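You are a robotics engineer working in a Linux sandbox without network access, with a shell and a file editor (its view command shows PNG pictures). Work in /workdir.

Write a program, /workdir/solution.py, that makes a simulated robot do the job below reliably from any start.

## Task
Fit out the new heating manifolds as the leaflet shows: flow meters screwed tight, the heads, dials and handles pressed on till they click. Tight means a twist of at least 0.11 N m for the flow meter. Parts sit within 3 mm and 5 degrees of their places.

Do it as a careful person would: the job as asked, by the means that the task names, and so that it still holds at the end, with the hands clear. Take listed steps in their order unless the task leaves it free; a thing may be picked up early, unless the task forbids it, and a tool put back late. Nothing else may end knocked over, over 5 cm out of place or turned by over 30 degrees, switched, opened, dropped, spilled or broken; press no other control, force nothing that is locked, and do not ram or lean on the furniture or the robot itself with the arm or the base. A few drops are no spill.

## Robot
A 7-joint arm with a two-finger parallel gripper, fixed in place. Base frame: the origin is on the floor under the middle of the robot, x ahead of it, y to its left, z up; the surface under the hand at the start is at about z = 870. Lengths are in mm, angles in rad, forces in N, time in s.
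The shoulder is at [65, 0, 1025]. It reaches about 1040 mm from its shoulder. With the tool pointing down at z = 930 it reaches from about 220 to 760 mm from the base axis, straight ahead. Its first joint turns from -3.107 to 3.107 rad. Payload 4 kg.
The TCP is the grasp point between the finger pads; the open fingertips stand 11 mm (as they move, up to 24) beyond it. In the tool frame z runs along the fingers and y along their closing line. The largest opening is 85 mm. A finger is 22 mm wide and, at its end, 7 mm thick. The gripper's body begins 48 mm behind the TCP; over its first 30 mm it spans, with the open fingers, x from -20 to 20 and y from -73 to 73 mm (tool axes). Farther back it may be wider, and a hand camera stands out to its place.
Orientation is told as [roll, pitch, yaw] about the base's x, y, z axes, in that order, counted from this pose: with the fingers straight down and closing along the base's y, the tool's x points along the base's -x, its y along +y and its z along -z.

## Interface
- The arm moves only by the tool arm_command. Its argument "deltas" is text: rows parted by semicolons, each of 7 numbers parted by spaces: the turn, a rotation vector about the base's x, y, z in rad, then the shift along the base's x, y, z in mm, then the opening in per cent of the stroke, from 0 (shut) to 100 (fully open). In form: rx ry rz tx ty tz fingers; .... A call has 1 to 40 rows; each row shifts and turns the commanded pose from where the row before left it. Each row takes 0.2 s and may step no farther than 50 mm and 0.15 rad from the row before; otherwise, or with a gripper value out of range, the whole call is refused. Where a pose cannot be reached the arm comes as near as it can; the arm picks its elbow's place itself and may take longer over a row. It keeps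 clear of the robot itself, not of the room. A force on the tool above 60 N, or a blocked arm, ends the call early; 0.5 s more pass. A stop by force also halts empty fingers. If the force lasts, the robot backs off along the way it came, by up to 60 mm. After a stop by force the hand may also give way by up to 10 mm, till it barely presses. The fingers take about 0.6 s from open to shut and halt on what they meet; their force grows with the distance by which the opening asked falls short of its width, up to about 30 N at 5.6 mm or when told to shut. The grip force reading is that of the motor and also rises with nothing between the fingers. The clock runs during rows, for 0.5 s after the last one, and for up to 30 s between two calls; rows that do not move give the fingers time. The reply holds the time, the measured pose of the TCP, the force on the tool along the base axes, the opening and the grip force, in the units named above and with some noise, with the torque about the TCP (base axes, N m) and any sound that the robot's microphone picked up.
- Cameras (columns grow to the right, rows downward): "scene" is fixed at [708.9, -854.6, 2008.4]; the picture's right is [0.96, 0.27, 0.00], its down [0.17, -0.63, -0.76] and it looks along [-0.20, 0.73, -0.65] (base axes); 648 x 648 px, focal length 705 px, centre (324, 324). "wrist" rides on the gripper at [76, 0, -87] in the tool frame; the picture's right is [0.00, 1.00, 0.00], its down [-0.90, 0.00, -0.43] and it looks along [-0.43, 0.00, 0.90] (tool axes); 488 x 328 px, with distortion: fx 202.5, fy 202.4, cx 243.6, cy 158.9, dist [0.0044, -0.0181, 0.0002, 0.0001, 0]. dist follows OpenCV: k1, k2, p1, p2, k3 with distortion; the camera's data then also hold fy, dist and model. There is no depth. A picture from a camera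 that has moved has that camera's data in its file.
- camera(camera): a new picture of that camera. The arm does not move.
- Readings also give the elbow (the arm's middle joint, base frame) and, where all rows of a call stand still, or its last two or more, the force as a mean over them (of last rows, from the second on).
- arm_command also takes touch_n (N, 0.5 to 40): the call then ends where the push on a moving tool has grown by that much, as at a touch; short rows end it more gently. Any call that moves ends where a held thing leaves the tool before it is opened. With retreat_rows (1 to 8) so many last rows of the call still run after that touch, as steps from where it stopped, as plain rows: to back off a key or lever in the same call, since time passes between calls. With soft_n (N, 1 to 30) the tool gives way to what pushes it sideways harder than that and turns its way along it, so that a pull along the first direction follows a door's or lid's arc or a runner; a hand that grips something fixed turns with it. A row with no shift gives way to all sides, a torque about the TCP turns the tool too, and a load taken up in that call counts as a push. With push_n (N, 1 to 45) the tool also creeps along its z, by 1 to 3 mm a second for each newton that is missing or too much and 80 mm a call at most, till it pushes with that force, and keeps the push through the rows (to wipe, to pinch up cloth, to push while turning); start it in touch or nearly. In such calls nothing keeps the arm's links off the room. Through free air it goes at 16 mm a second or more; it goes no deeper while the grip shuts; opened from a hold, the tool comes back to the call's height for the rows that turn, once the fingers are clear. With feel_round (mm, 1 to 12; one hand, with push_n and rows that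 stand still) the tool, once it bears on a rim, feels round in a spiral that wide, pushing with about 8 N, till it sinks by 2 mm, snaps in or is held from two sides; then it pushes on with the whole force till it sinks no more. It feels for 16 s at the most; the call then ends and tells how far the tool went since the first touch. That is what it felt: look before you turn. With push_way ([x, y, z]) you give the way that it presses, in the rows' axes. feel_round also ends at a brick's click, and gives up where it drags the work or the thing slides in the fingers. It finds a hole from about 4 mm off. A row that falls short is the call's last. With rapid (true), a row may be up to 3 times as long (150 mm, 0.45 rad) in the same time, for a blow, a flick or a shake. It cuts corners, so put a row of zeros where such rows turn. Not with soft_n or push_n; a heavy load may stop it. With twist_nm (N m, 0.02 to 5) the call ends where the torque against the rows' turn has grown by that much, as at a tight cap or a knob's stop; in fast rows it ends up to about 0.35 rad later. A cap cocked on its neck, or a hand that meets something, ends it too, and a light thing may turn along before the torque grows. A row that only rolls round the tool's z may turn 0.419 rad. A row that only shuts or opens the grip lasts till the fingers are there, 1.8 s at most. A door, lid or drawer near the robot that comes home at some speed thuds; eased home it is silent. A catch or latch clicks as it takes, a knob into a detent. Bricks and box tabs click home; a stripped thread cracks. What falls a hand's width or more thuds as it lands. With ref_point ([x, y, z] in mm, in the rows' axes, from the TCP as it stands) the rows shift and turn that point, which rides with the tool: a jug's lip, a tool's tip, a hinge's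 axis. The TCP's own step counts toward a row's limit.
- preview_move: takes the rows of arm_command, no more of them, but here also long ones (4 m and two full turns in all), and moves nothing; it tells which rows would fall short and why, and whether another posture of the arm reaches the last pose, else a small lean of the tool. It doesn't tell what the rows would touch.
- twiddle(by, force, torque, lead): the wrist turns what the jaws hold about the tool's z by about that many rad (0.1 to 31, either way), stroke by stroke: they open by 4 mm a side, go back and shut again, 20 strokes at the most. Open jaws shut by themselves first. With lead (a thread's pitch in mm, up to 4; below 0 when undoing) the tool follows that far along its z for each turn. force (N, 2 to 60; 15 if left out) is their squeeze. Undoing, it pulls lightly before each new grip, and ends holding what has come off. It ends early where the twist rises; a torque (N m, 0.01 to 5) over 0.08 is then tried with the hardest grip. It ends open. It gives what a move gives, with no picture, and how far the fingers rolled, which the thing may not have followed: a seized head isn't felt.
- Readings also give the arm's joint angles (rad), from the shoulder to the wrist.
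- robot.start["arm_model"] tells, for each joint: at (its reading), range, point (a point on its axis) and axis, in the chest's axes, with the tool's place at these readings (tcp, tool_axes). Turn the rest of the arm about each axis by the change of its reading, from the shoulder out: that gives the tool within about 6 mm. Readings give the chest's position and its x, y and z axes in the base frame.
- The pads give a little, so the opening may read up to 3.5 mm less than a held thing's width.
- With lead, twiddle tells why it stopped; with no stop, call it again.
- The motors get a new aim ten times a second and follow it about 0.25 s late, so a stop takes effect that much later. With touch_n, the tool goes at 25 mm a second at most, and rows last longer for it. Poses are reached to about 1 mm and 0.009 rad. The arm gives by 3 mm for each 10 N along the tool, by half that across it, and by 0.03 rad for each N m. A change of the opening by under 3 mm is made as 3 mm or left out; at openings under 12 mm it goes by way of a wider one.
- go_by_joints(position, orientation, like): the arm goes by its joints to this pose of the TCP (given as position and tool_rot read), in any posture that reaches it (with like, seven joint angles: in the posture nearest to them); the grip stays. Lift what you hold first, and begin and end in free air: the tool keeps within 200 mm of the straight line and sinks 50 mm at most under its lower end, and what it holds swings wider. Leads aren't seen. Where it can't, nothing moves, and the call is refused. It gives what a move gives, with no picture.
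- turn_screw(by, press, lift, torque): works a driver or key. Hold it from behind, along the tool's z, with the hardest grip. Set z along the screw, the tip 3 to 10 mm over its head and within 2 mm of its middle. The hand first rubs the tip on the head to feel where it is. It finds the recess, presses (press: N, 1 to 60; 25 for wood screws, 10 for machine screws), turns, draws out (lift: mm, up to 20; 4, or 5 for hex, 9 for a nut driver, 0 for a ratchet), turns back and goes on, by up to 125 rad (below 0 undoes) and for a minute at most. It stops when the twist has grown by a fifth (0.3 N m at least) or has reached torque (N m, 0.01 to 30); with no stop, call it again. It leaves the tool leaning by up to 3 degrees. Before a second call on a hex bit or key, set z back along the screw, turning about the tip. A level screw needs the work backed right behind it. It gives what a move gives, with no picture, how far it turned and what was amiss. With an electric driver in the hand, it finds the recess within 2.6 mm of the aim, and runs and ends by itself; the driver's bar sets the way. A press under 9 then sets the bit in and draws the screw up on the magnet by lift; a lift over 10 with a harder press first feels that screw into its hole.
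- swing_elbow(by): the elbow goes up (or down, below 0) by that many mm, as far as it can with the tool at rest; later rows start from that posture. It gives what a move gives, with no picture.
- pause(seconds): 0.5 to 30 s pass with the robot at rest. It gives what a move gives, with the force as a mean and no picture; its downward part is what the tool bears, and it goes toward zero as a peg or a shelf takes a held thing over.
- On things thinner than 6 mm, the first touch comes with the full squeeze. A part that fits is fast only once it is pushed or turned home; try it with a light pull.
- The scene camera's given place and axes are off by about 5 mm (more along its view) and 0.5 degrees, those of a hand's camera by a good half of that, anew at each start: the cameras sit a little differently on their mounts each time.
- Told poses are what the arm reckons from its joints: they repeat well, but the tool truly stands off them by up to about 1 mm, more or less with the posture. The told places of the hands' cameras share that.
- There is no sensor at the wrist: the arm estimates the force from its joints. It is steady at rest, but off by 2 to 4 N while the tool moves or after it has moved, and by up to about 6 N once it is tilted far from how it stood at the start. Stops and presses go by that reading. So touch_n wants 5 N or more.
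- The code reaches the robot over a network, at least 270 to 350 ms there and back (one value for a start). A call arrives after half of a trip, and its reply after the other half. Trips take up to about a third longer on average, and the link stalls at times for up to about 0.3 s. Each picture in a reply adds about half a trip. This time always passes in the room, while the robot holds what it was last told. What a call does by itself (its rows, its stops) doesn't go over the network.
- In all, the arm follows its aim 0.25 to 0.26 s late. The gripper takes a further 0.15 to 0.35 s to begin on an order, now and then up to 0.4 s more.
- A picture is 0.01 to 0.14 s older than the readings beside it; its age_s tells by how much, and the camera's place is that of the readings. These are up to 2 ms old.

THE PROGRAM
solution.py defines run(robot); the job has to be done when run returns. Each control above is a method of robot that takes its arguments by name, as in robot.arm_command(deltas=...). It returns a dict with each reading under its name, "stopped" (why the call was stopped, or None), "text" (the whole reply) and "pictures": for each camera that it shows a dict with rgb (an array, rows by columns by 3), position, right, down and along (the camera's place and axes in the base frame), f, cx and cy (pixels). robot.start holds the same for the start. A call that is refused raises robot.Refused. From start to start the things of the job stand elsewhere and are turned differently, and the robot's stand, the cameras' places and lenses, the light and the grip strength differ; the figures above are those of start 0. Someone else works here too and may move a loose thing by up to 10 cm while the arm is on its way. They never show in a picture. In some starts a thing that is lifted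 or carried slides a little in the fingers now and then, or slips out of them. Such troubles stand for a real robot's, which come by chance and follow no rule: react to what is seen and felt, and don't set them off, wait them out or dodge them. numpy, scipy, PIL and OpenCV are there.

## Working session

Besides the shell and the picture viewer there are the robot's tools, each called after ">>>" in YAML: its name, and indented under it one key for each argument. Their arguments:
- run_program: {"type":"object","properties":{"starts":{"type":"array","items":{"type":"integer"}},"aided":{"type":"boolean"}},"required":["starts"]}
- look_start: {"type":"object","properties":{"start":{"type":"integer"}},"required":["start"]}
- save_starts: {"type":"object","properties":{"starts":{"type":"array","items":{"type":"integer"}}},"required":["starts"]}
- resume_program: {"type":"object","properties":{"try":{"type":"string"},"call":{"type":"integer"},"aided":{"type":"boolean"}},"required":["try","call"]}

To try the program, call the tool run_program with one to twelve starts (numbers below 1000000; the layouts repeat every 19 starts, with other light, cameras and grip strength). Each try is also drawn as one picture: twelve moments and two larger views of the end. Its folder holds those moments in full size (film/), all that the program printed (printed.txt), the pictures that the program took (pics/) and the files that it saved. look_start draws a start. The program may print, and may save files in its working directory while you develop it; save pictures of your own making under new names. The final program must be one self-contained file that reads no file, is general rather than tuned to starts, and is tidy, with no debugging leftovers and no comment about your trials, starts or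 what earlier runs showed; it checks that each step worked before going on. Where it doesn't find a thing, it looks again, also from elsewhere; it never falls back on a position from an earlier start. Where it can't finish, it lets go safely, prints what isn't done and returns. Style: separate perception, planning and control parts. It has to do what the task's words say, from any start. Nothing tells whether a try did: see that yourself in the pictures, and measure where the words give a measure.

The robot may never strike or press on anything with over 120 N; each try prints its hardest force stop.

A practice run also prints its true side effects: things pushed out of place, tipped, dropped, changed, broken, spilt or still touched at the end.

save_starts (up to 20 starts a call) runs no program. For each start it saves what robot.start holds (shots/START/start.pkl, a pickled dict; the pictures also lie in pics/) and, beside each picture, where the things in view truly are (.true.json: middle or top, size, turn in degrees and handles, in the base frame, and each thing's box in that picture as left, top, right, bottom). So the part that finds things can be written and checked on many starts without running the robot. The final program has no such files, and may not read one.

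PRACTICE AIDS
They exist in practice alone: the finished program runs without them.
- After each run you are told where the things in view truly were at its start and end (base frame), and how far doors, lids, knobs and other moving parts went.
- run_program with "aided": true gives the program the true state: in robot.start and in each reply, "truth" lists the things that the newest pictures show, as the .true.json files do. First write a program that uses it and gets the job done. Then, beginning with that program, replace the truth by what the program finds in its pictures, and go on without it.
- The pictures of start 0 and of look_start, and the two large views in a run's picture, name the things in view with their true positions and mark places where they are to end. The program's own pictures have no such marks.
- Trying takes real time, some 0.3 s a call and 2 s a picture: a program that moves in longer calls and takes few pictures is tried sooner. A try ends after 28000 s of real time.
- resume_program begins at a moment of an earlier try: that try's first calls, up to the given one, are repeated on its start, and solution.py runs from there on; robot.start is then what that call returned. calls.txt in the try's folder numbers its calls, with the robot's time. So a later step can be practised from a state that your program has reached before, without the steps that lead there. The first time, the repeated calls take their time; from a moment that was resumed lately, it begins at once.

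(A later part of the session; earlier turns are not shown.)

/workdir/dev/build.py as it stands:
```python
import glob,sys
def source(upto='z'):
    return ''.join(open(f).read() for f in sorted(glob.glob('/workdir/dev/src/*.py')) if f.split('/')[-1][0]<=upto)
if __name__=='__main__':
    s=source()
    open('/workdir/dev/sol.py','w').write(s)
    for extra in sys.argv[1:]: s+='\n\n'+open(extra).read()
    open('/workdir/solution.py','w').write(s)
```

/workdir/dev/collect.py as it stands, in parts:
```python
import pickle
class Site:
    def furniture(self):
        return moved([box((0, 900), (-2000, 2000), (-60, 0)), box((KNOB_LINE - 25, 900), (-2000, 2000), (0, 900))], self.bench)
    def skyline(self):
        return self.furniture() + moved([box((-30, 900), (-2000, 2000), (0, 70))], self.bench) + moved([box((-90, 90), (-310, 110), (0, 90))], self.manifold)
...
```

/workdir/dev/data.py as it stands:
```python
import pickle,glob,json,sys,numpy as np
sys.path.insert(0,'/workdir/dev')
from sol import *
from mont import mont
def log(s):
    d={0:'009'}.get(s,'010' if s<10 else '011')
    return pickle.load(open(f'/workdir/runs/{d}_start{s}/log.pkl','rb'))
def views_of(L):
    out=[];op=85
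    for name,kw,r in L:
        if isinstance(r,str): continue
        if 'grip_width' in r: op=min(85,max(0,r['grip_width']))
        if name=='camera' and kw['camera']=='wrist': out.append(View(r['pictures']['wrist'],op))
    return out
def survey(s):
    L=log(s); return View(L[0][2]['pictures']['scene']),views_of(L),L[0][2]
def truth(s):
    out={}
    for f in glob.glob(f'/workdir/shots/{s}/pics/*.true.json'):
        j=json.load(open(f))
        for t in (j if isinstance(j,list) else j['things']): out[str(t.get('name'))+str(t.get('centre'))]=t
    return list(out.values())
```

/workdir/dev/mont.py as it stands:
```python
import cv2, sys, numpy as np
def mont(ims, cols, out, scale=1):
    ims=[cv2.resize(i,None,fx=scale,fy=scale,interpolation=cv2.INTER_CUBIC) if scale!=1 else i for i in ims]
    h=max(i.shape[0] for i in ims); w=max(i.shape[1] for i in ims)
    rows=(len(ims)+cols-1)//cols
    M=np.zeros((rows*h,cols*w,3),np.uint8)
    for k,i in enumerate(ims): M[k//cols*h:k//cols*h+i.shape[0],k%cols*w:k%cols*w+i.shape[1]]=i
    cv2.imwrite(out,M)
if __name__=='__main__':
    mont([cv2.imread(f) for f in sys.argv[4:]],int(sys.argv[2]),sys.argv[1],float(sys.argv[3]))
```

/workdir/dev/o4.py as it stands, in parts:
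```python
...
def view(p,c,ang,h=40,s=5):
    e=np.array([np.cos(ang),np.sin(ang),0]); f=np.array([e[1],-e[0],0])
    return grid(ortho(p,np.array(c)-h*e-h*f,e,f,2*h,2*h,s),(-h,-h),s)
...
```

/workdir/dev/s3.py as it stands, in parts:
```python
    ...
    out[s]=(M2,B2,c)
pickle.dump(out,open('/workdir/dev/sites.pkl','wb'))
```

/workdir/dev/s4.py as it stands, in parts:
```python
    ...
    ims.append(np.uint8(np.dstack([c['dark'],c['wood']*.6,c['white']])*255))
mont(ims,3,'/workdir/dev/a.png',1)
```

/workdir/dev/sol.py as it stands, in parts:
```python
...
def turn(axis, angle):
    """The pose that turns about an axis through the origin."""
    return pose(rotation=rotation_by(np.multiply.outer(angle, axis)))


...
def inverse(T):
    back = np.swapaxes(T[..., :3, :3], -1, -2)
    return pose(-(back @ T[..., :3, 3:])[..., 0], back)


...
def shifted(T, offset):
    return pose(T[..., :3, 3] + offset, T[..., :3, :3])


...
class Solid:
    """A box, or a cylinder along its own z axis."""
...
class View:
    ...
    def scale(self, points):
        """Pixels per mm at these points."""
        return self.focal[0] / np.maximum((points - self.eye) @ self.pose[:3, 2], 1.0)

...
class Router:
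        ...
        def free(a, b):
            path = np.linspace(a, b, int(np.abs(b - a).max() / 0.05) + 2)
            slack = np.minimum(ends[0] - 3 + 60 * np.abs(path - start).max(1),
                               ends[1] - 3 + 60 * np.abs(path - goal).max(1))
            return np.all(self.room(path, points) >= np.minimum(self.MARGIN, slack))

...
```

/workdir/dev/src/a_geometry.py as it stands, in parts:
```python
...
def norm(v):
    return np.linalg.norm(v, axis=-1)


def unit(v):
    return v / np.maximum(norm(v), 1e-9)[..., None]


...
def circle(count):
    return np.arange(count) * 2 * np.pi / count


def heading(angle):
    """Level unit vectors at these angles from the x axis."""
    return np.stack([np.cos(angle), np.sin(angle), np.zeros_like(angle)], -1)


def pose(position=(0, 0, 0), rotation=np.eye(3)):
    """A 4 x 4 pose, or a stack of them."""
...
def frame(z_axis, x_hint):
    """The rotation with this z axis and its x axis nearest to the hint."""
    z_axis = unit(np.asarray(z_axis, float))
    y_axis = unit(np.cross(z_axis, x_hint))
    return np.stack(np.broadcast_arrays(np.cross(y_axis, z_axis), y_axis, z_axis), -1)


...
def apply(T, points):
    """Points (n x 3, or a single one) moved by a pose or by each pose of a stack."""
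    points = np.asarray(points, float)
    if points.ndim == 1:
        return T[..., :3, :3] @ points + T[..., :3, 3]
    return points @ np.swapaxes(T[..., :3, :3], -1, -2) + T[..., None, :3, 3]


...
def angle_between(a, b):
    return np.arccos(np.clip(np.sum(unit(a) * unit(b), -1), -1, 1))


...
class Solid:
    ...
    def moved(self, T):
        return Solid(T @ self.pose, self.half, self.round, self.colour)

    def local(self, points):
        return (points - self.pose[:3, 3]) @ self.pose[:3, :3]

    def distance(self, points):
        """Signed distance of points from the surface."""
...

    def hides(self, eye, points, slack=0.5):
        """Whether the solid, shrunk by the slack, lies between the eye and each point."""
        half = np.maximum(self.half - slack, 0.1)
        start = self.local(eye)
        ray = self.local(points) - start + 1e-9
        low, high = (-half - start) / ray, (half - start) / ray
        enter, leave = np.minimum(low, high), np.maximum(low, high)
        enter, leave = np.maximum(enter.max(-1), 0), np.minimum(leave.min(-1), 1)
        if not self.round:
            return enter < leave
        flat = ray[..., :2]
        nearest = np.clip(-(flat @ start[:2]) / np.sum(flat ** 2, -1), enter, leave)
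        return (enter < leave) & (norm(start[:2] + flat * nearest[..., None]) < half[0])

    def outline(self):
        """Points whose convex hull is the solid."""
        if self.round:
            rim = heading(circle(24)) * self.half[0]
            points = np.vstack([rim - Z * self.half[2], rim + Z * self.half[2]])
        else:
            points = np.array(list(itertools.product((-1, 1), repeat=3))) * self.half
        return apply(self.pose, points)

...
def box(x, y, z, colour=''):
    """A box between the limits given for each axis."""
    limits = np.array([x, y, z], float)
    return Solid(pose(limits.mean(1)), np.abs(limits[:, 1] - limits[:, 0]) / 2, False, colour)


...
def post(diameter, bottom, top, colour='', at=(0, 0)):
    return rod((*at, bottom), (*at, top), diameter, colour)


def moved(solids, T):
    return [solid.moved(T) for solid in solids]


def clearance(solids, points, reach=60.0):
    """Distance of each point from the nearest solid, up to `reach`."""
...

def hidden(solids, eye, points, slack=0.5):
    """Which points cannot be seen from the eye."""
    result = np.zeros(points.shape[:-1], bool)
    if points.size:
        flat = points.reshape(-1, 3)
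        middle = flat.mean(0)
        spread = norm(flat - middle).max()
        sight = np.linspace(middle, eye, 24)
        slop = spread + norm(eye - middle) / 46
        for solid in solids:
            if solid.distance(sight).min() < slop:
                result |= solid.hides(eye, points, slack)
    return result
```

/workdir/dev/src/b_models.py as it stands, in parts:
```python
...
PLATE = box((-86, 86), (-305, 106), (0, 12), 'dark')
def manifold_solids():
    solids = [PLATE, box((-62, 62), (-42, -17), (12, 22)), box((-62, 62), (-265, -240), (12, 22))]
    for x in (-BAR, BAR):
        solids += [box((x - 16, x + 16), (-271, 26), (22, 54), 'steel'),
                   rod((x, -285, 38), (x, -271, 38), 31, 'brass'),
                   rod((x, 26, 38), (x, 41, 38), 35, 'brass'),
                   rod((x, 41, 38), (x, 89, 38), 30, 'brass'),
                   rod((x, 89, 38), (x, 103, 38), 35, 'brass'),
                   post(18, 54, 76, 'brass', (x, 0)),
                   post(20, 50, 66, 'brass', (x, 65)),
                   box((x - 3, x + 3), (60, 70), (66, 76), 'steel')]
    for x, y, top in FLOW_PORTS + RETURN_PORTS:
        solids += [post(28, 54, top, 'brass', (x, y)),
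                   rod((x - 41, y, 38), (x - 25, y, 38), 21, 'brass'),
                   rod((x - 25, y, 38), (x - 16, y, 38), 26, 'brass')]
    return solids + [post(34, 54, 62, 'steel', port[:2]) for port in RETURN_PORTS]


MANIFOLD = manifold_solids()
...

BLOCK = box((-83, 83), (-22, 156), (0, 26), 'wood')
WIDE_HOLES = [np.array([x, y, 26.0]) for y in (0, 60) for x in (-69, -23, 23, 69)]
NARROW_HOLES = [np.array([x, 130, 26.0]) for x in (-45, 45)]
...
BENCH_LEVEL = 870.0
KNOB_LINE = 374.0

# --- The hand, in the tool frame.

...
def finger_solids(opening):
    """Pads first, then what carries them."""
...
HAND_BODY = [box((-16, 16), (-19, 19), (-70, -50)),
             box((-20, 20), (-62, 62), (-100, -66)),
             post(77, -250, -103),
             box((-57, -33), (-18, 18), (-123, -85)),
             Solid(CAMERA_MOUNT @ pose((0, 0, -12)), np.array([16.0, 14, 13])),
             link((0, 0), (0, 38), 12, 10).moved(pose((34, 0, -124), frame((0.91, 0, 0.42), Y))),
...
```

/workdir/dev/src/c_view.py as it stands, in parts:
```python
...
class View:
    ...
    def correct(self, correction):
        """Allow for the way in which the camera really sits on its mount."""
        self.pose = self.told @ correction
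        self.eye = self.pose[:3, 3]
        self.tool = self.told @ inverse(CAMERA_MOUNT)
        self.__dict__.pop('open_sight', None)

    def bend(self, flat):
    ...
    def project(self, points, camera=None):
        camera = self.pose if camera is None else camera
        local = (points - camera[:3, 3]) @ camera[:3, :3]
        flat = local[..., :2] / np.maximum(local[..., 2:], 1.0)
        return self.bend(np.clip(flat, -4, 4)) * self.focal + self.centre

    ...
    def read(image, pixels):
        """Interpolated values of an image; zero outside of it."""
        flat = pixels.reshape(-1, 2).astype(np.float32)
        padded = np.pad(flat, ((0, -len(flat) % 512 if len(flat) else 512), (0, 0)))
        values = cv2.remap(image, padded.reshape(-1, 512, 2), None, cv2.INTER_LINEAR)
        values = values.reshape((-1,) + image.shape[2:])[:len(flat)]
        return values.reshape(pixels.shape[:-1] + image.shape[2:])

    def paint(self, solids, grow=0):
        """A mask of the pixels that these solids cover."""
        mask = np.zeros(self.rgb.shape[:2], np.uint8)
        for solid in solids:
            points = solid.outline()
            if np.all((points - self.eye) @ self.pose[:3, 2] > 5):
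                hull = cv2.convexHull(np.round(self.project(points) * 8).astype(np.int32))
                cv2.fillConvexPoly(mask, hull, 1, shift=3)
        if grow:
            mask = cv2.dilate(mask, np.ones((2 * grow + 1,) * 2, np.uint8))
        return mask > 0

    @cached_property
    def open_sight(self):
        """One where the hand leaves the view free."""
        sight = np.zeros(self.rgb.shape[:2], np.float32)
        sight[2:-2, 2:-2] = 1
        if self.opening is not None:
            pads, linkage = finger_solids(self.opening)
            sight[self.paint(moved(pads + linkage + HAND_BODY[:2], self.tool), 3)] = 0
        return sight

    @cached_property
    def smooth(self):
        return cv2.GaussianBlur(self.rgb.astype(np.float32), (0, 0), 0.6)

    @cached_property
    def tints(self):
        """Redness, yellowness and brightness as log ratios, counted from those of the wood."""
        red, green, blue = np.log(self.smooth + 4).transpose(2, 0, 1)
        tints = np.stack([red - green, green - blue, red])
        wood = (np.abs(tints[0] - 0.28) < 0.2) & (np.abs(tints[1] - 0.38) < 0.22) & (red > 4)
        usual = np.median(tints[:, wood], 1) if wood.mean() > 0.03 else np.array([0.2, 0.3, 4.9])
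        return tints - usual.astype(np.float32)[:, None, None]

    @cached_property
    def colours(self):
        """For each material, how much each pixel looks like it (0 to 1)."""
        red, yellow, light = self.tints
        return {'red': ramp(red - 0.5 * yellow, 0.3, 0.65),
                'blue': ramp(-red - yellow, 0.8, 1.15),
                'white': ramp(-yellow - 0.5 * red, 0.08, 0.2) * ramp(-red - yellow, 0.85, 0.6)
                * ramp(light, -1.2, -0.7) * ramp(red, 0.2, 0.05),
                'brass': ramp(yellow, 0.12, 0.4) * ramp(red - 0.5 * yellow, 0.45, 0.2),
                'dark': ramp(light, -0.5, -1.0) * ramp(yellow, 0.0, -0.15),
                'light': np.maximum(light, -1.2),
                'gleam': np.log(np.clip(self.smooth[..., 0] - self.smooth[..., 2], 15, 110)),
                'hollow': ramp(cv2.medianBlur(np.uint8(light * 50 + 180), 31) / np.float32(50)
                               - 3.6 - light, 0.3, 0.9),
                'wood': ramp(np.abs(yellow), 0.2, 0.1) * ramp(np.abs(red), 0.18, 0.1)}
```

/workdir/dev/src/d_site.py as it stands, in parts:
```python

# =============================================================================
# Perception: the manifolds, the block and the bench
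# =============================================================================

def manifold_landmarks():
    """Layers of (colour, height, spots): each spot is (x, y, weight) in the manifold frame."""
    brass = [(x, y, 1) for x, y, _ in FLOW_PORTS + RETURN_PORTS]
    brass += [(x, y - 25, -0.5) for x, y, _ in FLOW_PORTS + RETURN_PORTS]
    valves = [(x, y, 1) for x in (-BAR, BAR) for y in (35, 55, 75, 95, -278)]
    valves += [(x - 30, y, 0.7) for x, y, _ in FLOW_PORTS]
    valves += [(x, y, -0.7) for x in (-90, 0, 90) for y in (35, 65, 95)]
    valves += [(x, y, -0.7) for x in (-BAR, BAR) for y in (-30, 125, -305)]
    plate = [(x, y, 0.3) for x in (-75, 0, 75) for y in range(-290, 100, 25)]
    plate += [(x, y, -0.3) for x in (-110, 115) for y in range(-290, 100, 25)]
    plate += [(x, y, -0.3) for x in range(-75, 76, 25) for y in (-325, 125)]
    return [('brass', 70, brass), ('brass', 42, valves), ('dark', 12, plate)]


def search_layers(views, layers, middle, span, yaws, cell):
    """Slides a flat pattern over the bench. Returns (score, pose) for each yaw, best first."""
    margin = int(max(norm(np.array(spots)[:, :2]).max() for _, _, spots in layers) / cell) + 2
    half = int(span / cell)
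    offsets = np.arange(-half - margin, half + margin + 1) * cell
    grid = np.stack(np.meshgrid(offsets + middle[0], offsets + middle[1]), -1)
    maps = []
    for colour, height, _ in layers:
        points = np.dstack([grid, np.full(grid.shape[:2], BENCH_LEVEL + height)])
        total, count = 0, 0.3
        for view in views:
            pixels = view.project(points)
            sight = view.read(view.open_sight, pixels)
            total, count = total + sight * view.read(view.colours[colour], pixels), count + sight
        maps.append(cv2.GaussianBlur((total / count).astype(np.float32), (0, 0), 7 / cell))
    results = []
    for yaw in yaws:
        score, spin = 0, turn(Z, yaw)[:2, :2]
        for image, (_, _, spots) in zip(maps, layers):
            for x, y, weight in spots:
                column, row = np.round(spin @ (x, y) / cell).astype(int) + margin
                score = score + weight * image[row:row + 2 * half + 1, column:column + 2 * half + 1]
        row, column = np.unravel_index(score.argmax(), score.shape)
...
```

```bash
cd /workdir
python3 - <<'E'
s=open('dev/src/a_geometry.py').read()
a=s.index('    def hides(self'); b=s.index('    def outline(self')
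s=s[:a]+'''    def entry(self, eye, rays):
        """How far along each unit ray from the eye the solid begins; infinite for a miss."""
        start, rays = self.local(eye), rays @ self.pose[:3, :3] + 1e-9
        low, high = (-self.half - start) / rays, (self.half - start) / rays
        enter, leave = np.minimum(low, high), np.maximum(low, high)
        if self.round:
            spread = rays[..., 0] ** 2 + rays[..., 1] ** 2
            middle = -(rays[..., :2] @ start[:2]) / spread
            square = middle ** 2 - (start[:2] @ start[:2] - self.half[0] ** 2) / spread
            chord = np.sqrt(np.maximum(square, 0))
            enter[..., 0] = enter[..., 1] = middle - chord
            leave[..., 0] = leave[..., 1] = middle + chord
        enter = np.maximum(np.maximum(enter[..., 0], enter[..., 1]), enter[..., 2])
        leave = np.minimum(np.minimum(leave[..., 0], leave[..., 1]), leave[..., 2])
        return np.where((enter < leave) & (enter > 0), enter, np.inf)

    def edges(self, eye, spacing=2.0):
        """Points, with their tangents, on the lines that may show as edges from the eye."""
        def line(middle, axis):
            length = self.half @ axis
            count = max(1, int(2 * length / spacing))
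            steps = (np.arange(count) + 0.5) / count * 2 - 1
            return middle + np.outer(steps * length, axis), np.tile(axis, (count, 1))

        if self.round:
            radius, (x, y, _) = self.half[0], self.local(eye)
            angles = circle(max(8, int(2 * np.pi * radius / spacing)))
            lines = [(heading(angles) * radius + Z * end * self.half[2], heading(angles + np.pi / 2))
                     for end in (-1, 1)]
            graze = np.arccos(radius / max(np.hypot(x, y), radius))
            lines += [line(heading(np.arctan2(y, x) + side * graze) * radius, Z) for side in (-1, 1)]
        else:
            lines = [line((a * u + b * v) * self.half, axis)
                     for u, v, axis in ((X, Y, Z), (Y, Z, X), (Z, X, Y))
                     for a, b in itertools.product((-1, 1), repeat=2)]
        points, tangents = map(np.vstack, zip(*lines))
        return apply(self.pose, points), tangents @ self.pose[:3, :3].T

    def patches(self, spacing):
        """Middles of small patches that tile the surface, with their normals times their areas."""
        def cells(half):
            count = max(1, round(2 * half / spacing))
            return ((np.arange(count) + 0.5) / count * 2 - 1) * half

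        tiles = []
        if self.round:
            radius, length = self.half[0], self.half[2]
            ring = heading(circle(max(8, round(2 * np.pi * radius / spacing))))
            area = 4 * np.pi * radius * length / len(ring) / len(cells(length))
            tiles += [(ring * radius + Z * z, ring * area) for z in cells(length)]
            radii = cells(radius / 2) + radius / 2
            for r, end in itertools.product(radii, (-Z, Z)):
                ring = heading(circle(max(4, round(2 * np.pi * r / spacing))))
                area = 2 * np.pi * r * radius / len(radii) / len(ring)
                tiles.append((ring * r + end * length, ring * 0 + end * area))
        else:
            for (u, v, w), end in itertools.product(((X, Y, Z), (Y, Z, X), (Z, X, Y)), (-1, 1)):
                face = np.array([a * u + b * v for a in cells(self.half @ u) for b in cells(self.half @ v)])
                area = 4 * (self.half @ u) * (self.half @ v) / len(face)
                tiles.append((face + end * w * self.half, face * 0 + end * w * area))
        points, normals = map(np.vstack, zip(*tiles))
        return apply(self.pose, points), normals @ self.pose[:3, :3].T

'''+s[b:]
a=s.index('def hidden(')
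s=s[:a]+'''def cast(solids, eye, rays):
    """The distance to, and the number of, the first solid along each ray (-1 for none)."""
    entries = np.array([np.full(rays.shape[:-1], np.inf)] + [s.entry(eye, rays) for s in solids])
    return entries.min(0), entries.argmin(0) - 1


def hidden(solids, eye, points, slack=0.5):
    """Which points cannot be seen from the eye."""
    sight = np.linspace(points.mean(0), eye, 24)
    slop = norm(points - sight[0]).max() + norm(sight[1] - sight[0])
    solids = [solid for solid in solids if solid.distance(sight).min() < slop]
    return cast(solids, eye, unit(points - eye))[0] < norm(points - eye) - slack
'''
open('dev/src/a_geometry.py','w').write(s)

s=open('dev/src/b_models.py').read()
s=s.replace('''# --- The hand, in the tool frame.''','''# --- The parts. A part's z runs up from the end that goes on the manifold.


@dataclass(frozen=True, eq=False)
class Kind:
    name: str
    solids: list
    signs: tuple            # the colours by which it is spotted
    middle: float           # the height of the middle of what shows most
    tilts: tuple            # the angles, in degrees, at which it can rest
    shoulder: float = 0.0   # the length of the shank, if it has one
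    holes: tuple = ()       # the block's holes in which it can stand

    @cached_property
    def pivot(self):
        return Z * self.middle

    @cached_property
    def round(self):
        return self.solids[0].round

    @cached_property
    def hull(self):
        return np.vstack([solid.outline()[::2 if solid.round else 1] for solid in self.solids])

    @cached_property
    def skin(self):
        return np.vstack([solid.skin(5.0) for solid in self.solids])

    @cached_property
    def patches(self):
        """Middles, normals times areas, and colour numbers of patches of the painted surface."""
        tiles = []
        for solid in self.solids:
            points, normals = solid.patches(6.0)
            bare = clearance(self.solids, points + 0.05 * unit(normals)) > 0
            if solid.colour in PAINTS:
                tiles.append((points[bare], normals[bare], [PAINTS.index(solid.colour)] * bare.sum()))
        points, normals, paints = map(np.concatenate, zip(*tiles))
        return points, normals, paints.astype(int)


PAINTS = ('red', 'white', 'blue', 'brass')

INSERT = Kind('valve insert',
              [post(16, 0, 14, 'brass'), post(22, 14, 30, 'brass'), post(4, 30, 36, 'steel')],
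              ('brass',), 20, (0, 79, 90), 14, WIDE_HOLES)
HEAD = Kind('valve head',
            [post(40, 0, 6, 'white'), post(40, 6, 10.5, 'blue'), post(40, 10.5, 47, 'white'),
             post(36, 47, 50, 'white'), post(16, 50, 53, 'blue'), post(30, -0.1, 1, 'dark')],
            ('white',), 25, (0, 90, 170))
METER = Kind('flow meter',
             [post(15.5, 0, 14, 'brass'), post(27, 14, 33, 'red'), post(18, 33, 66, 'white')],
             ('red',), 24, (0, 99, 80, 180), 14, WIDE_HOLES)
DIALS = {colour: Kind(f'{colour} dial',
                      [post(7.5, 0, 16, 'brass'), post(40, 16, 32, colour), post(34.5, 32, 32.3, 'white')],
                      (colour, 'white'), 24, (0, 46, 90, 180), 16, NARROW_HOLES)
         for colour in ('blue', 'red')}
HANDLES = {colour: Kind(f'{colour} handle',
                        [box((-11, 11), (-8, 8), (0, 16), colour),
                         box((-27, 27), (-4, 4), (12, 28), colour)],
                        (colour,), 16, (0, 90, 180))
           for colour in ('blue', 'red')}
STOCK = {INSERT: 4, HEAD: 4, METER: 4, **dict.fromkeys([*DIALS.values(), *HANDLES.values()], 1)}


@dataclass(eq=False)
class Part:
    kind: Kind
    pose: np.ndarray
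    merit: float = 0.0
    fitted: bool = False
    setbacks: int = 0

    @property
    def solids(self):
        return moved(self.kind.solids, self.pose)

    @property
    def middle(self):
        return apply(self.pose, self.kind.pivot)

    @property
    def tilt(self):
        return angle_between(self.pose[:3, 2], Z)


# --- The hand, in the tool frame.''')
s=s.replace('''KNOB_LINE = 374.0
''','''BENCH_TOP = box((0, 900), (-2000, 2000), (-60, 0), 'wood')
DRAWERS = box((405, 900), (-2000, 2000), (0, 900), 'any')
KNOBS = box((366, 900), (-2000, 2000), (0, 900), 'any')
''')
open('dev/src/b_models.py','w').write(s)

s=open('dev/src/c_view.py').read()
s=s.replace('''        self.__dict__.pop('open_sight', None)
''','''        self.__dict__.pop('all_rays', None)
''')
a=s.index('    def paint(self'); b=s.index('    @cached_property\n    def smooth')
s=s[:a]+'''    @cached_property
    def all_rays(self):
        rows, columns = self.rgb.shape[:2]
        coarse = np.dstack(np.meshgrid(np.arange(-3, columns + 4, 4), np.arange(-3, rows + 4, 4))) + 0.5
        rays = cv2.resize(self.rays(coarse), None, fx=4, fy=4, interpolation=cv2.INTER_LINEAR)
        return unit(rays[4:4 + rows, 4:4 + columns])

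    def render(self, solids):
        """For each pixel, the distance to and the number of the solid seen (-1 for none)."""
        size = self.rgb.shape[:2]
        depth, number = np.full(size, np.inf), np.full(size, -1)
        for i, solid in enumerate(solids):
            points = solid.outline()
            ahead = (points - self.eye) @ self.pose[:3, 2] > 5
            if ahead.any():
                pixels = self.project(points) if ahead.all() else np.array([(0, 0), size[::-1]])
                left, top = np.maximum(pixels.min(0) - 2, 0).astype(int)
                right, bottom = np.maximum(pixels.max(0) + 3, 0).astype(int)
                window = np.s_[top:bottom, left:right]
                entry = solid.entry(self.eye, self.all_rays[window])
                number[window][entry < depth[window]] = i
                depth[window] = np.minimum(depth[window], entry)
        return depth, number

    @cached_property
    def hand(self):
        """The solids of the hand that can get into the picture."""
        if self.opening is None:
            return []
        pads, linkage = finger_solids(self.opening)
        return moved(pads + linkage + HAND_BODY[:2], self.tool)

    @cached_property
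    def open_sight(self):
        """One where the hand leaves the view free."""
        sight = np.ones(self.rgb.shape[:2], np.float32)
        for solid in self.hand:
            hull = cv2.convexHull(np.round(self.project(solid.outline())).astype(np.int32))
            cv2.fillConvexPoly(sight, hull, 0)
        return cv2.erode(sight, np.ones((5, 5)), borderValue=0)

'''+s[b:]
open('dev/src/c_view.py','w').write(s)
E
cat > dev/s5.py <<'E'
from data import *
S=pickle.load(open('/workdir/dev/sites.pkl','rb'))
# bench ortho mosaics in the manifold frame
ims=[]
for s in eval(sys.argv[1]):
    sc,vs,st=survey(s); M,B,c=S[s]
    xs=np.arange(330,-200,-1.0); ys=np.arange(720,-800,-1.0)
    P=apply(M,np.stack([*np.meshgrid(xs,ys,indexing='ij'),np.zeros((len(xs),len(ys)))],-1).reshape(-1,3)).reshape(len(xs),len(ys),3)
    best=np.zeros(P.shape[:2]); im=np.zeros(P.shape)
    for v in vs:
        v.correct(c); u=v.project(P); w=v.read(v.open_sight,u)*unit(v.eye-P)[...,2]*((P-v.eye)@v.pose[:3,2]>20)
        m=w>best; im[m]=v.read(v.smooth,u)[m]; best=np.maximum(best,w)
    im=np.ascontiguousarray(np.uint8(im[...,::-1]))
    for y in range(-700,701,100): cv2.putText(im,str(y),(720-y-10,12),0,.4,(0,255,0)); cv2.line(im,(720-y,14),(720-y,24),(0,255,0))
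    for x in range(-100,301,100): cv2.putText(im,str(x),(0,330-x),0,.4,(0,255,0)); cv2.line(im,(0,330-x),(40,330-x),(0,255,0))
    ims.append(im)
mont(ims,1,'/workdir/dev/a.png',1)
E
sed -i 's/box((KNOB_LINE - 25, 900), (-2000, 2000), (0, 900))/KNOBS/' dev/collect.py; python3 dev/build.py dev/collect.py; python3 dev/s5.py "[0,5]"
```

```text
(no output)
```

View /workdir/dev/a.png

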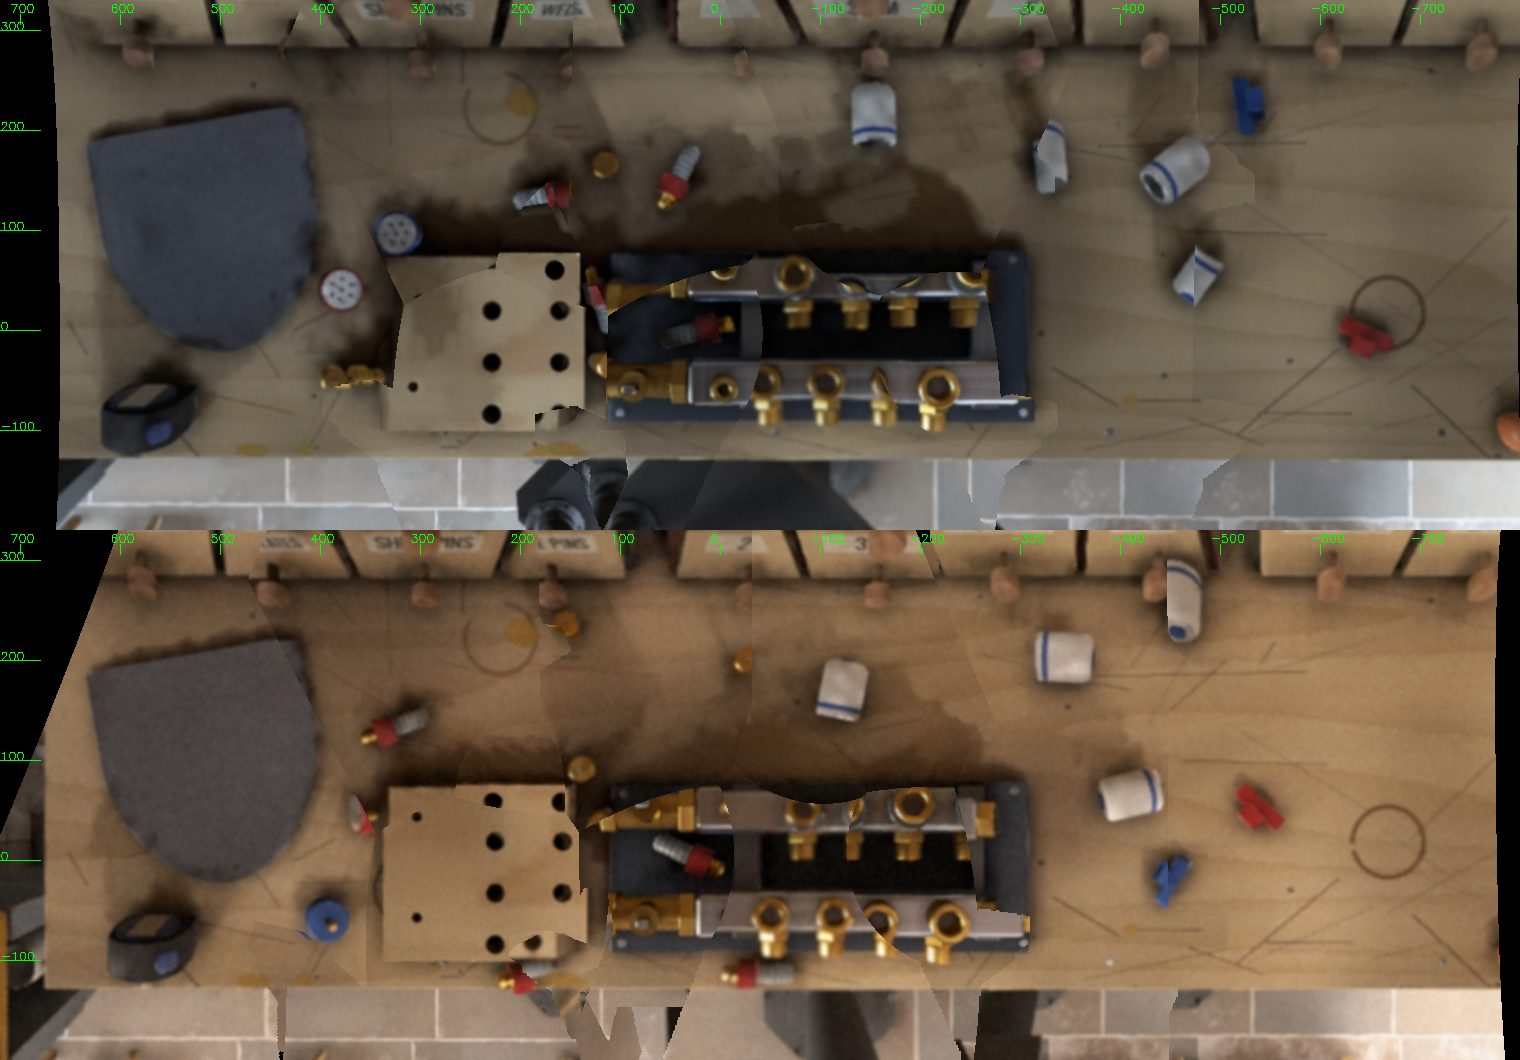

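```bash
cd /workdir && cat > dev/s6.py <<'E'
from data import *
S=pickle.load(open('/workdir/dev/sites.pkl','rb'))
rows=[]
for s in range(19):
    for t in truth(s):
        if 'size' in t and 'drawer' not in t['name']: rows.append((*apply(inverse(S[s][0]),t['centre']).round(),s,t['name'],t['yaw']))
rows.sort()
for r in rows[:4]+rows[-10:]: print(*r)
print(min(r[1] for r in rows),max(r[1] for r in rows))
sc,vs,st=survey(5); M,B,c=S[5]
ims=[]
for k in (7,8,9,10):
    v=vs[k]; v.correct(c); im=cv2.resize(v.rgb[...,::-1],None,fx=2,fy=2,interpolation=cv2.INTER_CUBIC)
    for y in (447,297,167,-23,-155,-283,-433):
      for z in (29,111,193):
        for x,r in ((247,13),(284,6)):
            P=apply(M,np.array([x,y,z])+np.c_[np.zeros(24),np.cos(circle(24)),np.sin(circle(24))]*r)
            if ((P-v.eye)@v.pose[:3,2]).min()>20: cv2.polylines(im,[np.int32(v.project(P)*2+1)],True,(0,255,0))
    ims.append(im[:520,:760])
mont(ims,2,'/workdir/dev/a.png',1)
E
python3 dev/s6.py
```

```text
-125.0 -75.0 20.0 18 valve head 174.0
-114.0 280.0 12.0 2 flow meter 101.0
-113.0 153.0 12.0 11 flow meter -97.0
-112.0 -286.0 19.0 7 valve head -34.0
225.0 -617.0 7.0 2 wing handle -14.0
226.0 -404.0 8.0 18 wing handle -113.0
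226.0 166.0 17.0 16 valve insert -12.0
226.0 221.0 17.0 2 valve insert 103.0
227.0 147.0 17.0 5 valve insert -17.0
228.0 -14.0 17.0 12 valve insert -98.0
229.0 -385.0 6.0 10 wing handle 52.0
229.0 82.0 18.0 17 valve insert -145.0
233.0 28.0 17.0 14 valve insert -17.0
242.0 -462.0 19.0 5 valve head -1.0
-660.0 441.0
```

View /workdir/dev/a.png

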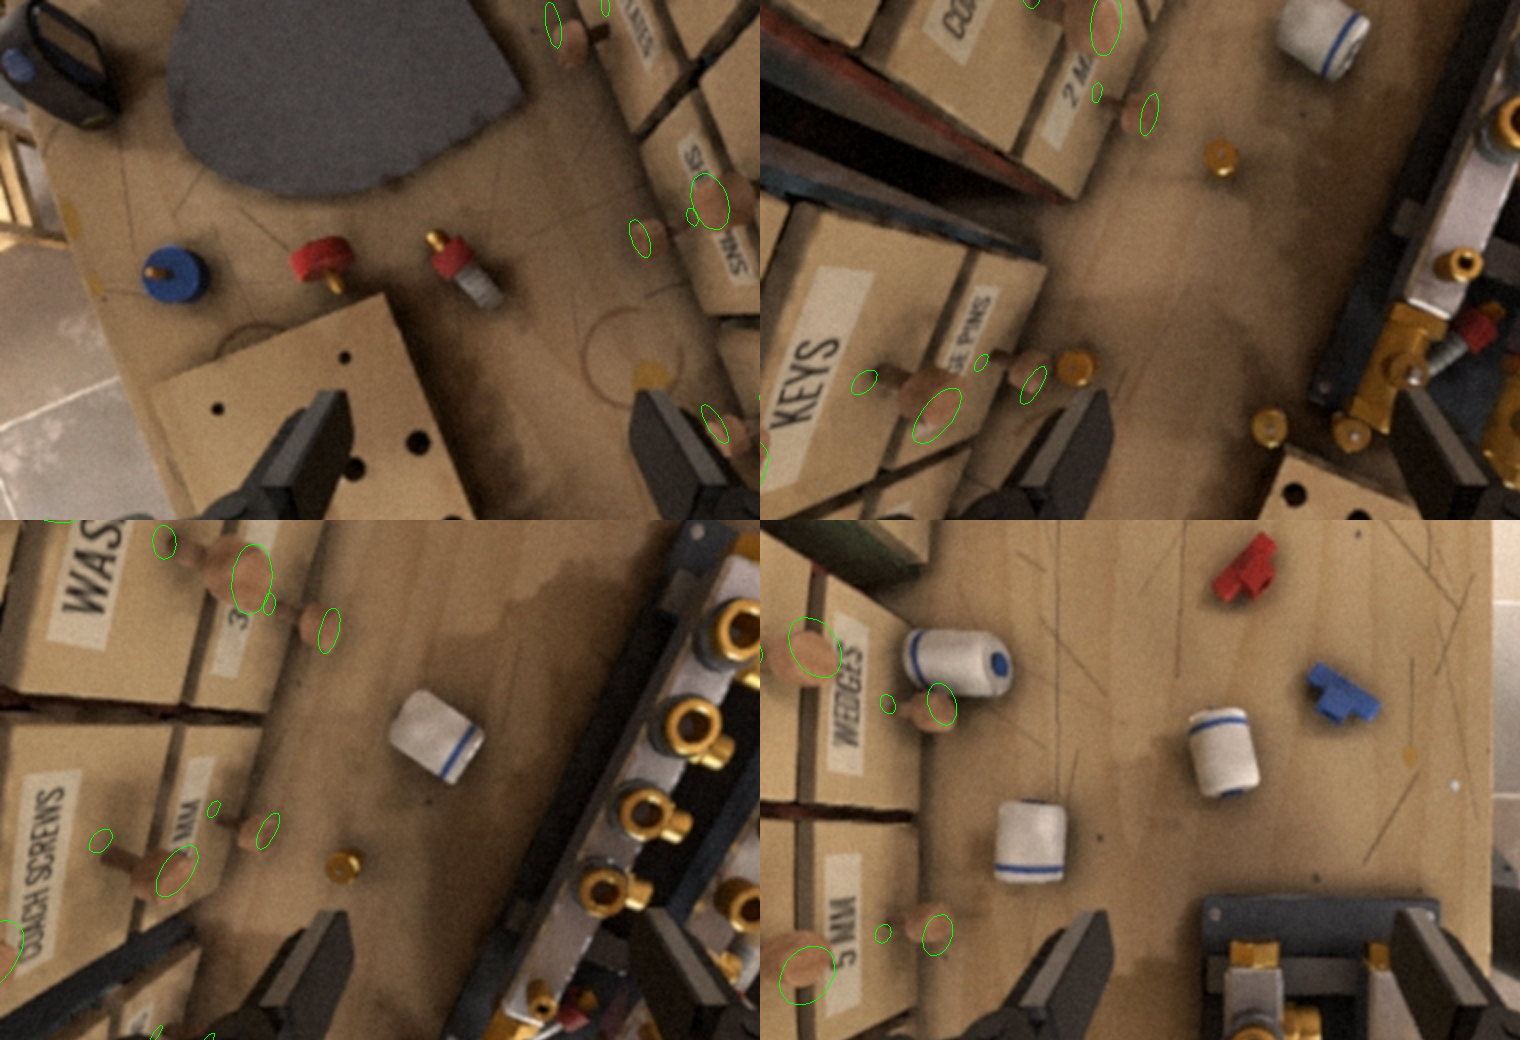

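```bash
cd /workdir
python3 - <<'E'
s=open('dev/src/b_models.py').read()
a=s.index("DRAWERS = box"); b=s.index("# --- The parts.")
s=s[:a]+'''DRAWERS = box((408, 900), (-2000, 2000), (0, 900), 'any')
KNOB_ROWS = [box((375, 410), (-2000, 2000), (z - 14, z + 14), 'any') for z in (29, 111, 193)]
KNOB_ROWS.append(box((375, 410), (-2000, 2000), (260, 900), 'any'))
SHELVES = [Solid(row.pose, row.half) for row in KNOB_ROWS[:0]]

'''.replace("SHELVES = [Solid(row.pose, row.half) for row in KNOB_ROWS[:0]]\n","")+s[b:]
s=s.replace("box((-62, 62), (-42, -17), (12, 22)), box((-62, 62), (-265, -240), (12, 22))]","box((-62, 62), (-42, -17), (12, 22), 'steel'),\n              box((-62, 62), (-270, -245), (12, 22), 'steel')]")
s=s.replace("BLOCK = box((-83, 83), (-22, 156), (0, 26), 'wood')","BLOCK = box((-83, 83), (-22, 156), (0, 26), 'wood')")
open('dev/src/b_models.py','w').write(s)
s=open('dev/src/d_site.py').read()
s+='''

def find_bench(views, manifold):
    """The bench's frame, from its front edge near the manifolds."""
    edge = [(side * x, y, side) for x in (4, 10) for side in (-1, 1) for y in range(-300, 301, 40)]
    yaw = np.arctan2(manifold[1, 0], manifold[0, 0])
    middle = apply(manifold, (-140, -100, 0))
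    return search_layers(views, [('wood', 0, edge)], middle, 60, yaw + np.linspace(-0.1, 0.1, 21), 2)[0][1]


class Site:
    """Where everything on the bench is, as far as it is known."""

    def __init__(self, manifold):
        self.manifold = manifold
        self.bench = manifold @ pose((-130, 0, 0))
        self.block = None
        self.clutter = []
        self.parts = []

    def furniture(self):
        return moved([BENCH_TOP, DRAWERS] + KNOB_ROWS, self.bench)

    def fixtures(self):
        block = [] if self.block is None else [BLOCK.moved(self.block)]
        return moved(MANIFOLD, self.manifold) + block + self.clutter

    def part_solids(self, without=()):
        return [solid for part in self.parts if part not in without for solid in part.solids]

    def obstacles(self, without=()):
        return self.furniture() + self.fixtures() + self.part_solids(without)

    def scenery(self, without=()):
        """What a camera sees; the rows of knobs are mostly gaps, so they hide nothing."""
        return moved([BENCH_TOP, DRAWERS], self.bench) + self.fixtures() + self.part_solids(without)

    def skyline(self):
        """Few and plain solids that cover everything."""
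        top = max([80.0] + [apply(part.pose, part.kind.hull)[:, 2].max() - BENCH_LEVEL
                            for part in self.parts if part.fitted])
        return (moved([BENCH_TOP, box((375, 900), (-2000, 2000), (0, 900)),
                       box((-20, 900), (-2000, 2000), (0, 80))], self.bench)
                + [box((-66, 66), (-262, 96), (0, top)).moved(self.manifold)])

    def floor(self, points):
        """The height of the bench, the plate or the block under each point."""
        level = np.full(points.shape[:-1], BENCH_LEVEL)
        for slab in (PLATE.moved(self.manifold), BLOCK.moved(self.block)):
            local = np.abs(slab.local(points))
            over = (local[..., 0] < slab.half[0]) & (local[..., 1] < slab.half[1])
            level[over] = slab.pose[2, 3] + slab.half[2]
        return level

    def rest(self, kind, spots, yaws, tilts):
        """Poses in which a part rests with its middle over these spots."""
        axes = (turn(Z, yaws) @ turn(X, tilts))[..., :3, :3]
        poses = pose(spots - axes @ kind.pivot, axes)
        hull = apply(poses, kind.hull)
        return shifted(poses, Z * (self.floor(hull) - hull[..., 2]).max(-1, keepdims=True))

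    def stands(self, kind):
        """Poses in which a part stands in a hole of the block."""
        return np.array([self.block @ pose(hole - Z * kind.shoulder) for hole in kind.holes])
'''
open('dev/src/d_site.py','w').write(s)
open('dev/src/e_parts.py','w').write('''

# =============================================================================
# Perception: the parts
# =============================================================================

LOOKALIKES = {'red': ('red', 'any'), 'white': ('white', 'steel', 'dark', 'any'),
              'blue': ('blue', 'any'), 'brass': ('brass', 'any')}


class Evidence:
    """What a picture says for or against each paint, apart from what known things explain."""

    def __init__(self, view, known):
        self.view = view
        self.votes = np.stack([2 * view.colours[paint] - 1 for paint in PAINTS])
        self.depth = np.where(view.open_sight > 0, np.inf, 0)
        self.explain(known, 'any')

    def explain(self, solids, elsewhere=''):
        depth, number = self.view.render(solids)
        self.depth = np.minimum(self.depth, depth)
        colours = [solid.colour for solid in solids] + [elsewhere]
        for votes, paint in zip(self.votes, PAINTS):
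            alike = np.uint8([colour in LOOKALIKES[paint] for colour in colours])[number]
            alike = cv2.dilate(alike, np.ones((3, 3), np.uint8)) > 0
            votes[alike] = np.minimum(votes[alike], 0)

    def sample(self, points, paints):
        """The votes at these points, and whether the points are in sight."""
        pixels = np.rint(self.view.project(points)).astype(int)
        rows = np.clip(pixels[..., 1], 0, self.depth.shape[0] - 1)
        columns = np.clip(pixels[..., 0], 0, self.depth.shape[1] - 1)
        in_sight = self.depth[rows, columns] > norm(points - self.view.eye) - 2
        return self.votes[paints, rows, columns], in_sight

    def worth(self, point):
        """How much this picture counts for what lies round a point."""
        pixel = self.view.project(point)
        inside = np.all(np.abs(pixel - self.view.centre) < self.view.centre + 10)
        return inside * min(self.view.scale(point), 1.2) ** 2 * unit(self.view.eye - point)[2]


def weigh(kind, poses, evidence):
    """For each pose: the area that the pictures bear out, the area in sight and the whole area.

    `evidence` holds pairs of a weight and a picture's evidence.
    """
    points, normals, paints = kind.patches
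    places = apply(poses, points)
    sums = 0
    for weight, picture in evidence:
        toward = unit(apply(inverse(poses), picture.view.eye) - kind.pivot)
        areas = weight * np.maximum(toward @ normals.T, 0)
        votes, in_sight = picture.sample(places, paints)
        sums = sums + np.stack([areas * in_sight * votes, areas * in_sight, areas]).sum(-1)
    return sums


def best_pictures(evidence, point, count=4):
    """The pictures that show a place best, with weights that add up to one."""
    around = point + np.vstack([heading(circle(6)) * 14, Z * 8])
    worths = np.array([picture.worth(point) * picture.sample(around, 0)[1].mean()
                       for picture in evidence])
    order = [i for i in np.argsort(-worths)[:count] if worths[i] > max(0.05, 0.15 * worths.max())]
    return [(worths[i] / worths[order].sum(), evidence[i]) for i in order]


def match_part(kind, seed, evidence, site, random):
    """The pose near a seed in which a part of this kind explains most, and how much."""
    def attempt(states):
        poses = site.rest(kind, seed + states[:, :2] @ np.eye(3)[:2], states[:, 2], states[:, 3])
        return poses, weigh(kind, poses, evidence)[0]

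    span = 0.45 * max(solid.half[0] for solid in kind.solids)
    offsets = np.vstack([np.zeros(3), heading(circle(6)) * span])[:, :2]
    states = np.array([(*offset, yaw, tilt) for tilt in np.radians(kind.tilts) for offset in offsets
                       for yaw in circle(1 if kind.round and abs(np.sin(tilt)) < 0.01 else 12)])
    poses, gains = attempt(states)
    if gains.max() > -50:
        for spread in (1.0, 0.6, 0.35, 0.2):
            states = states[np.argsort(-gains)[:int(6 * spread) + 1]]
            noise = random.normal(size=(40, 4)) * spread * (4, 4, 0.2, 0)
            states = np.vstack([states, states[np.arange(40) % len(states)] + noise])
            poses, gains = attempt(states)
    holes = [T for T in site.stands(kind) if norm((T[:3, 3] - seed)[:2]) < 30]
    if holes:
        poses = np.concatenate([poses, holes])
        gains = np.r_[gains, 1.05 * weigh(kind, np.array(holes), evidence)[0]]
    return gains.max(), poses[gains.argmax()]


def seeds(evidence, site):
    """Places on the bench with paint that nothing known explains, as (paint, point)."""
    cell = 4.0
    steps = np.meshgrid(np.arange(-10, 400, cell), np.arange(-900, 900, cell))
    grid = apply(site.bench, np.dstack([*steps, 0 * steps[0]]))
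    grid[..., 2] = site.floor(grid) + 20
    total, count = 0, 0.05
    for picture in evidence:
        votes, in_sight = picture.sample(grid, np.arange(len(PAINTS))[:, None, None])
        weight = in_sight * picture.view.scale(grid) ** 2 * unit(picture.view.eye - grid)[..., 2] ** 4
        total, count = total + weight * np.maximum(votes, 0), count + weight
    for paint, share in zip(PAINTS, total / count):
        share = ndimage.gaussian_filter(share, 6 / cell)
        peaks = (share == ndimage.maximum_filter(share, 7)) & (share > 0.15)
        yield from ((paint, point) for point in grid[peaks][np.argsort(-share[peaks])])


def merit(part, evidence):
    """How well the pictures bear a part out (-1 to 1), and the share of it that is in sight."""
    pictures = best_pictures(evidence, part.middle)
    if not pictures:
        return 0.0, 0.0
    gain, seen, whole = weigh(part.kind, part.pose[None], pictures)[:, 0]
    return gain / (seen + 0.05 * whole), seen / whole


def spot_parts(evidence, site):
    """Parts that show in the pictures and are not known yet."""
    random, found = np.random.default_rng(0), []
    for paint, seed in seeds(evidence, site):
        pictures = best_pictures(evidence, seed)
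        taken = [solid for part in found for solid in part.solids]
        if not pictures or clearance(taken, seed) < 3:
            continue
        options = [(*match_part(kind, seed, pictures, site, random), kind)
                   for kind in STOCK if paint in kind.signs]
        _, T, kind = max(options, key=lambda option: option[0])
        part = Part(kind, T)
        part.merit, in_sight = merit(part, evidence)
        core = apply(T, kind.skin)
        buried = np.mean(clearance(site.fixtures() + site.part_solids() + taken, core) < -3)
        if part.merit > 0.2 and in_sight > 0.3 and (buried < 0.15 or part.tilt < 0.01):
            found.append(part)
            for picture in evidence:
                picture.explain(part.solids)
    return found
''')
E
sed -i 's/^class Site:/class Site0:/' dev/collect.py; python3 dev/build.py; cat > dev/s7.py <<'E'
from data import *
import time
S=pickle.load(open('/workdir/dev/sites.pkl','rb'))
def load(s):
    sc,vs,st=survey(s); M,B,c=S[s]
    for v in vs: v.correct(c)
    site=Site(M); site.block=B; site.bench=M@pose((-129,0,0))
    return site,vs,st
def short(k): return {'valve insert':'insert','valve head':'head','flow meter':'meter'}.get(k,k.split()[-1]).replace('thermometer','dial')
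def centre(p):
    z=p.kind.hull[:,2]; return apply(p.pose,Z*(z.min()+z.max())/2)
def compare(s,parts):
    T=[t for t in truth(s) if 'size' in t and short(t['name']) in ('insert','head','meter','dial','handle')]
    used=set(); msg=[]; E=[]
    for t in T:
        c=[(norm(centre(p)-t['centre']),i) for i,p in enumerate(parts) if short(p.kind.name)==short(t['name'])]
        d,i=min(c) if c else (999,0)
        if d>25: msg.append(f"MISS {short(t['name'])}{apply(inverse(S[s][0]),t['centre']).round()}"); continue
        used.add(i); p=parts[i]; dt=np.degrees(p.tilt)-t['tilt']; E.append((d,p.merit))
        if d>4.5 or abs(dt)>10: msg.append(f"{short(t['name'])}{apply(inverse(S[s][0]),t['centre']).round()} d{d:.0f} tilt{np.degrees(p.tilt):.0f}/{t['tilt']} m{p.merit:.2f}")
    for i,p in enumerate(parts):
        if i not in used: msg.append(f"GHOST {p.kind.name}{apply(inverse(S[s][0]),p.middle).round()} m{p.merit:.2f}")
    E=np.array(E)
    return f'med {np.median(E[:,0]):.1f} minmerit {E[:,1].min():.2f} '+'; '.join(msg)
if __name__=='__main__':
  out={}
  for s in eval(sys.argv[1]):
    site,vs,st=load(s); t=time.time()
    ev=[Evidence(v,site.scenery()) for v in vs]; t1=time.time()
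    site.parts=spot_parts(ev,site); out[s]=[(p.kind.name,p.pose) for p in site.parts]
    print(s,'%.1f+%.1fs'%(t1-t,time.time()-t1),compare(s,site.parts))
  pickle.dump(out,open('/workdir/dev/found.pkl','wb'))
E
export OMP_NUM_THREADS=1; python3 dev/s7.py "range(6)"
```

```text
0 0.6+1.3s med 3.1 minmerit 0.44 insert[-30. 126.  17.] d8 tilt90/0 m0.61; insert[-44. 360.  10.] d5 tilt90/79 m0.86; MISS meter[-2. 24. 24.]; handle[ 220. -529.    7.] d9 tilt180/90 m0.66; GHOST valve head[ 76. 461.  19.] m0.72; GHOST valve head[135. 439.  19.] m0.76; GHOST valve head[ 21. 472.  19.] m0.72; GHOST valve insert[222. 198.  10.] m0.32; GHOST valve insert[ 90. 237.  10.] m0.35
1 0.6+1.3s med 2.2 minmerit 0.22 MISS insert[-108.  -13.   18.]; head[ -58. -577.   20.] d11 tilt90/90 m0.22; handle[ 177. -458.    8.] d8 tilt180/90 m0.67; MISS dial[-0. 88. 28.]; MISS handle[  70. -645.    8.]; GHOST valve head[106. 428.  20.] m0.77; GHOST valve head[-109.  584.   29.] m0.27; GHOST valve head[161. 684.  20.] m0.62; GHOST blue dial[-29. 679.  20.] m0.86; GHOST blue dial[  72. -634.   20.] m0.47; GHOST valve insert[221. 193.  12.] m0.27
2 0.4+1.2s med 2.2 minmerit 0.21 insert[-106.  130.   17.] d7 tilt79/0 m0.21; insert[226. 221.  17.] d8 tilt90/0 m0.74; MISS meter[ 8.  1. 44.]; meter[-114.  280.   12.] d4 tilt80/99 m0.26; handle[ 225. -617.    7.] d10 tilt0/90 m0.75; dial[-86. 400.  15.] d21 tilt46/0 m0.34; MISS handle[  24. -660.    7.]; GHOST valve head[137. 439.  19.] m0.75; GHOST valve head[ 72. 437.  19.] m0.73; GHOST red dial[-93. 590.  19.] m0.20; GHOST blue dial[  21. -654.   19.] m0.31
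3 0.4+1.2s med 1.9 minmerit 0.33 GHOST valve head[ 85. 433.  19.] m0.74; GHOST valve insert[221. 191.  10.] m0.38; GHOST valve insert[ 89. 235.  10.] m0.37; GHOST valve insert[ 89. 274.  10.] m0.32
4 0.4+1.3s med 2.0 minmerit 0.29 insert[-105.  328.   17.] d7 tilt79/0 m0.29; dial[-62. 441.  15.] d7 tilt0/0 m0.45; handle[  46. -371.    7.] d6 tilt0/90 m0.54; GHOST valve head[ 87. 430.  19.] m0.76; GHOST valve head[ 76. 684.  19.] m0.49; GHOST red dial[147. 680.  19.] m0.76; GHOST valve insert[221. 192.  10.] m0.32
5 0.4+1.4s med 2.4 minmerit 0.21 meter[-107.  193.   12.] d4 tilt80/99 m0.33; meter[-108.  -39.   12.] d4 tilt80/99 m0.37; meter[ 6. 33. 24.] d5 tilt80/99 m0.21; handle[ -15. -447.    7.] d6 tilt0/90 m0.53; GHOST valve head[ 67. 433.  19.] m0.74; GHOST red dial[-50. 682.  19.] m0.57; GHOST valve head[ 68. 694.  19.] m0.60; GHOST valve insert[-75. 724.  11.] m0.92
```

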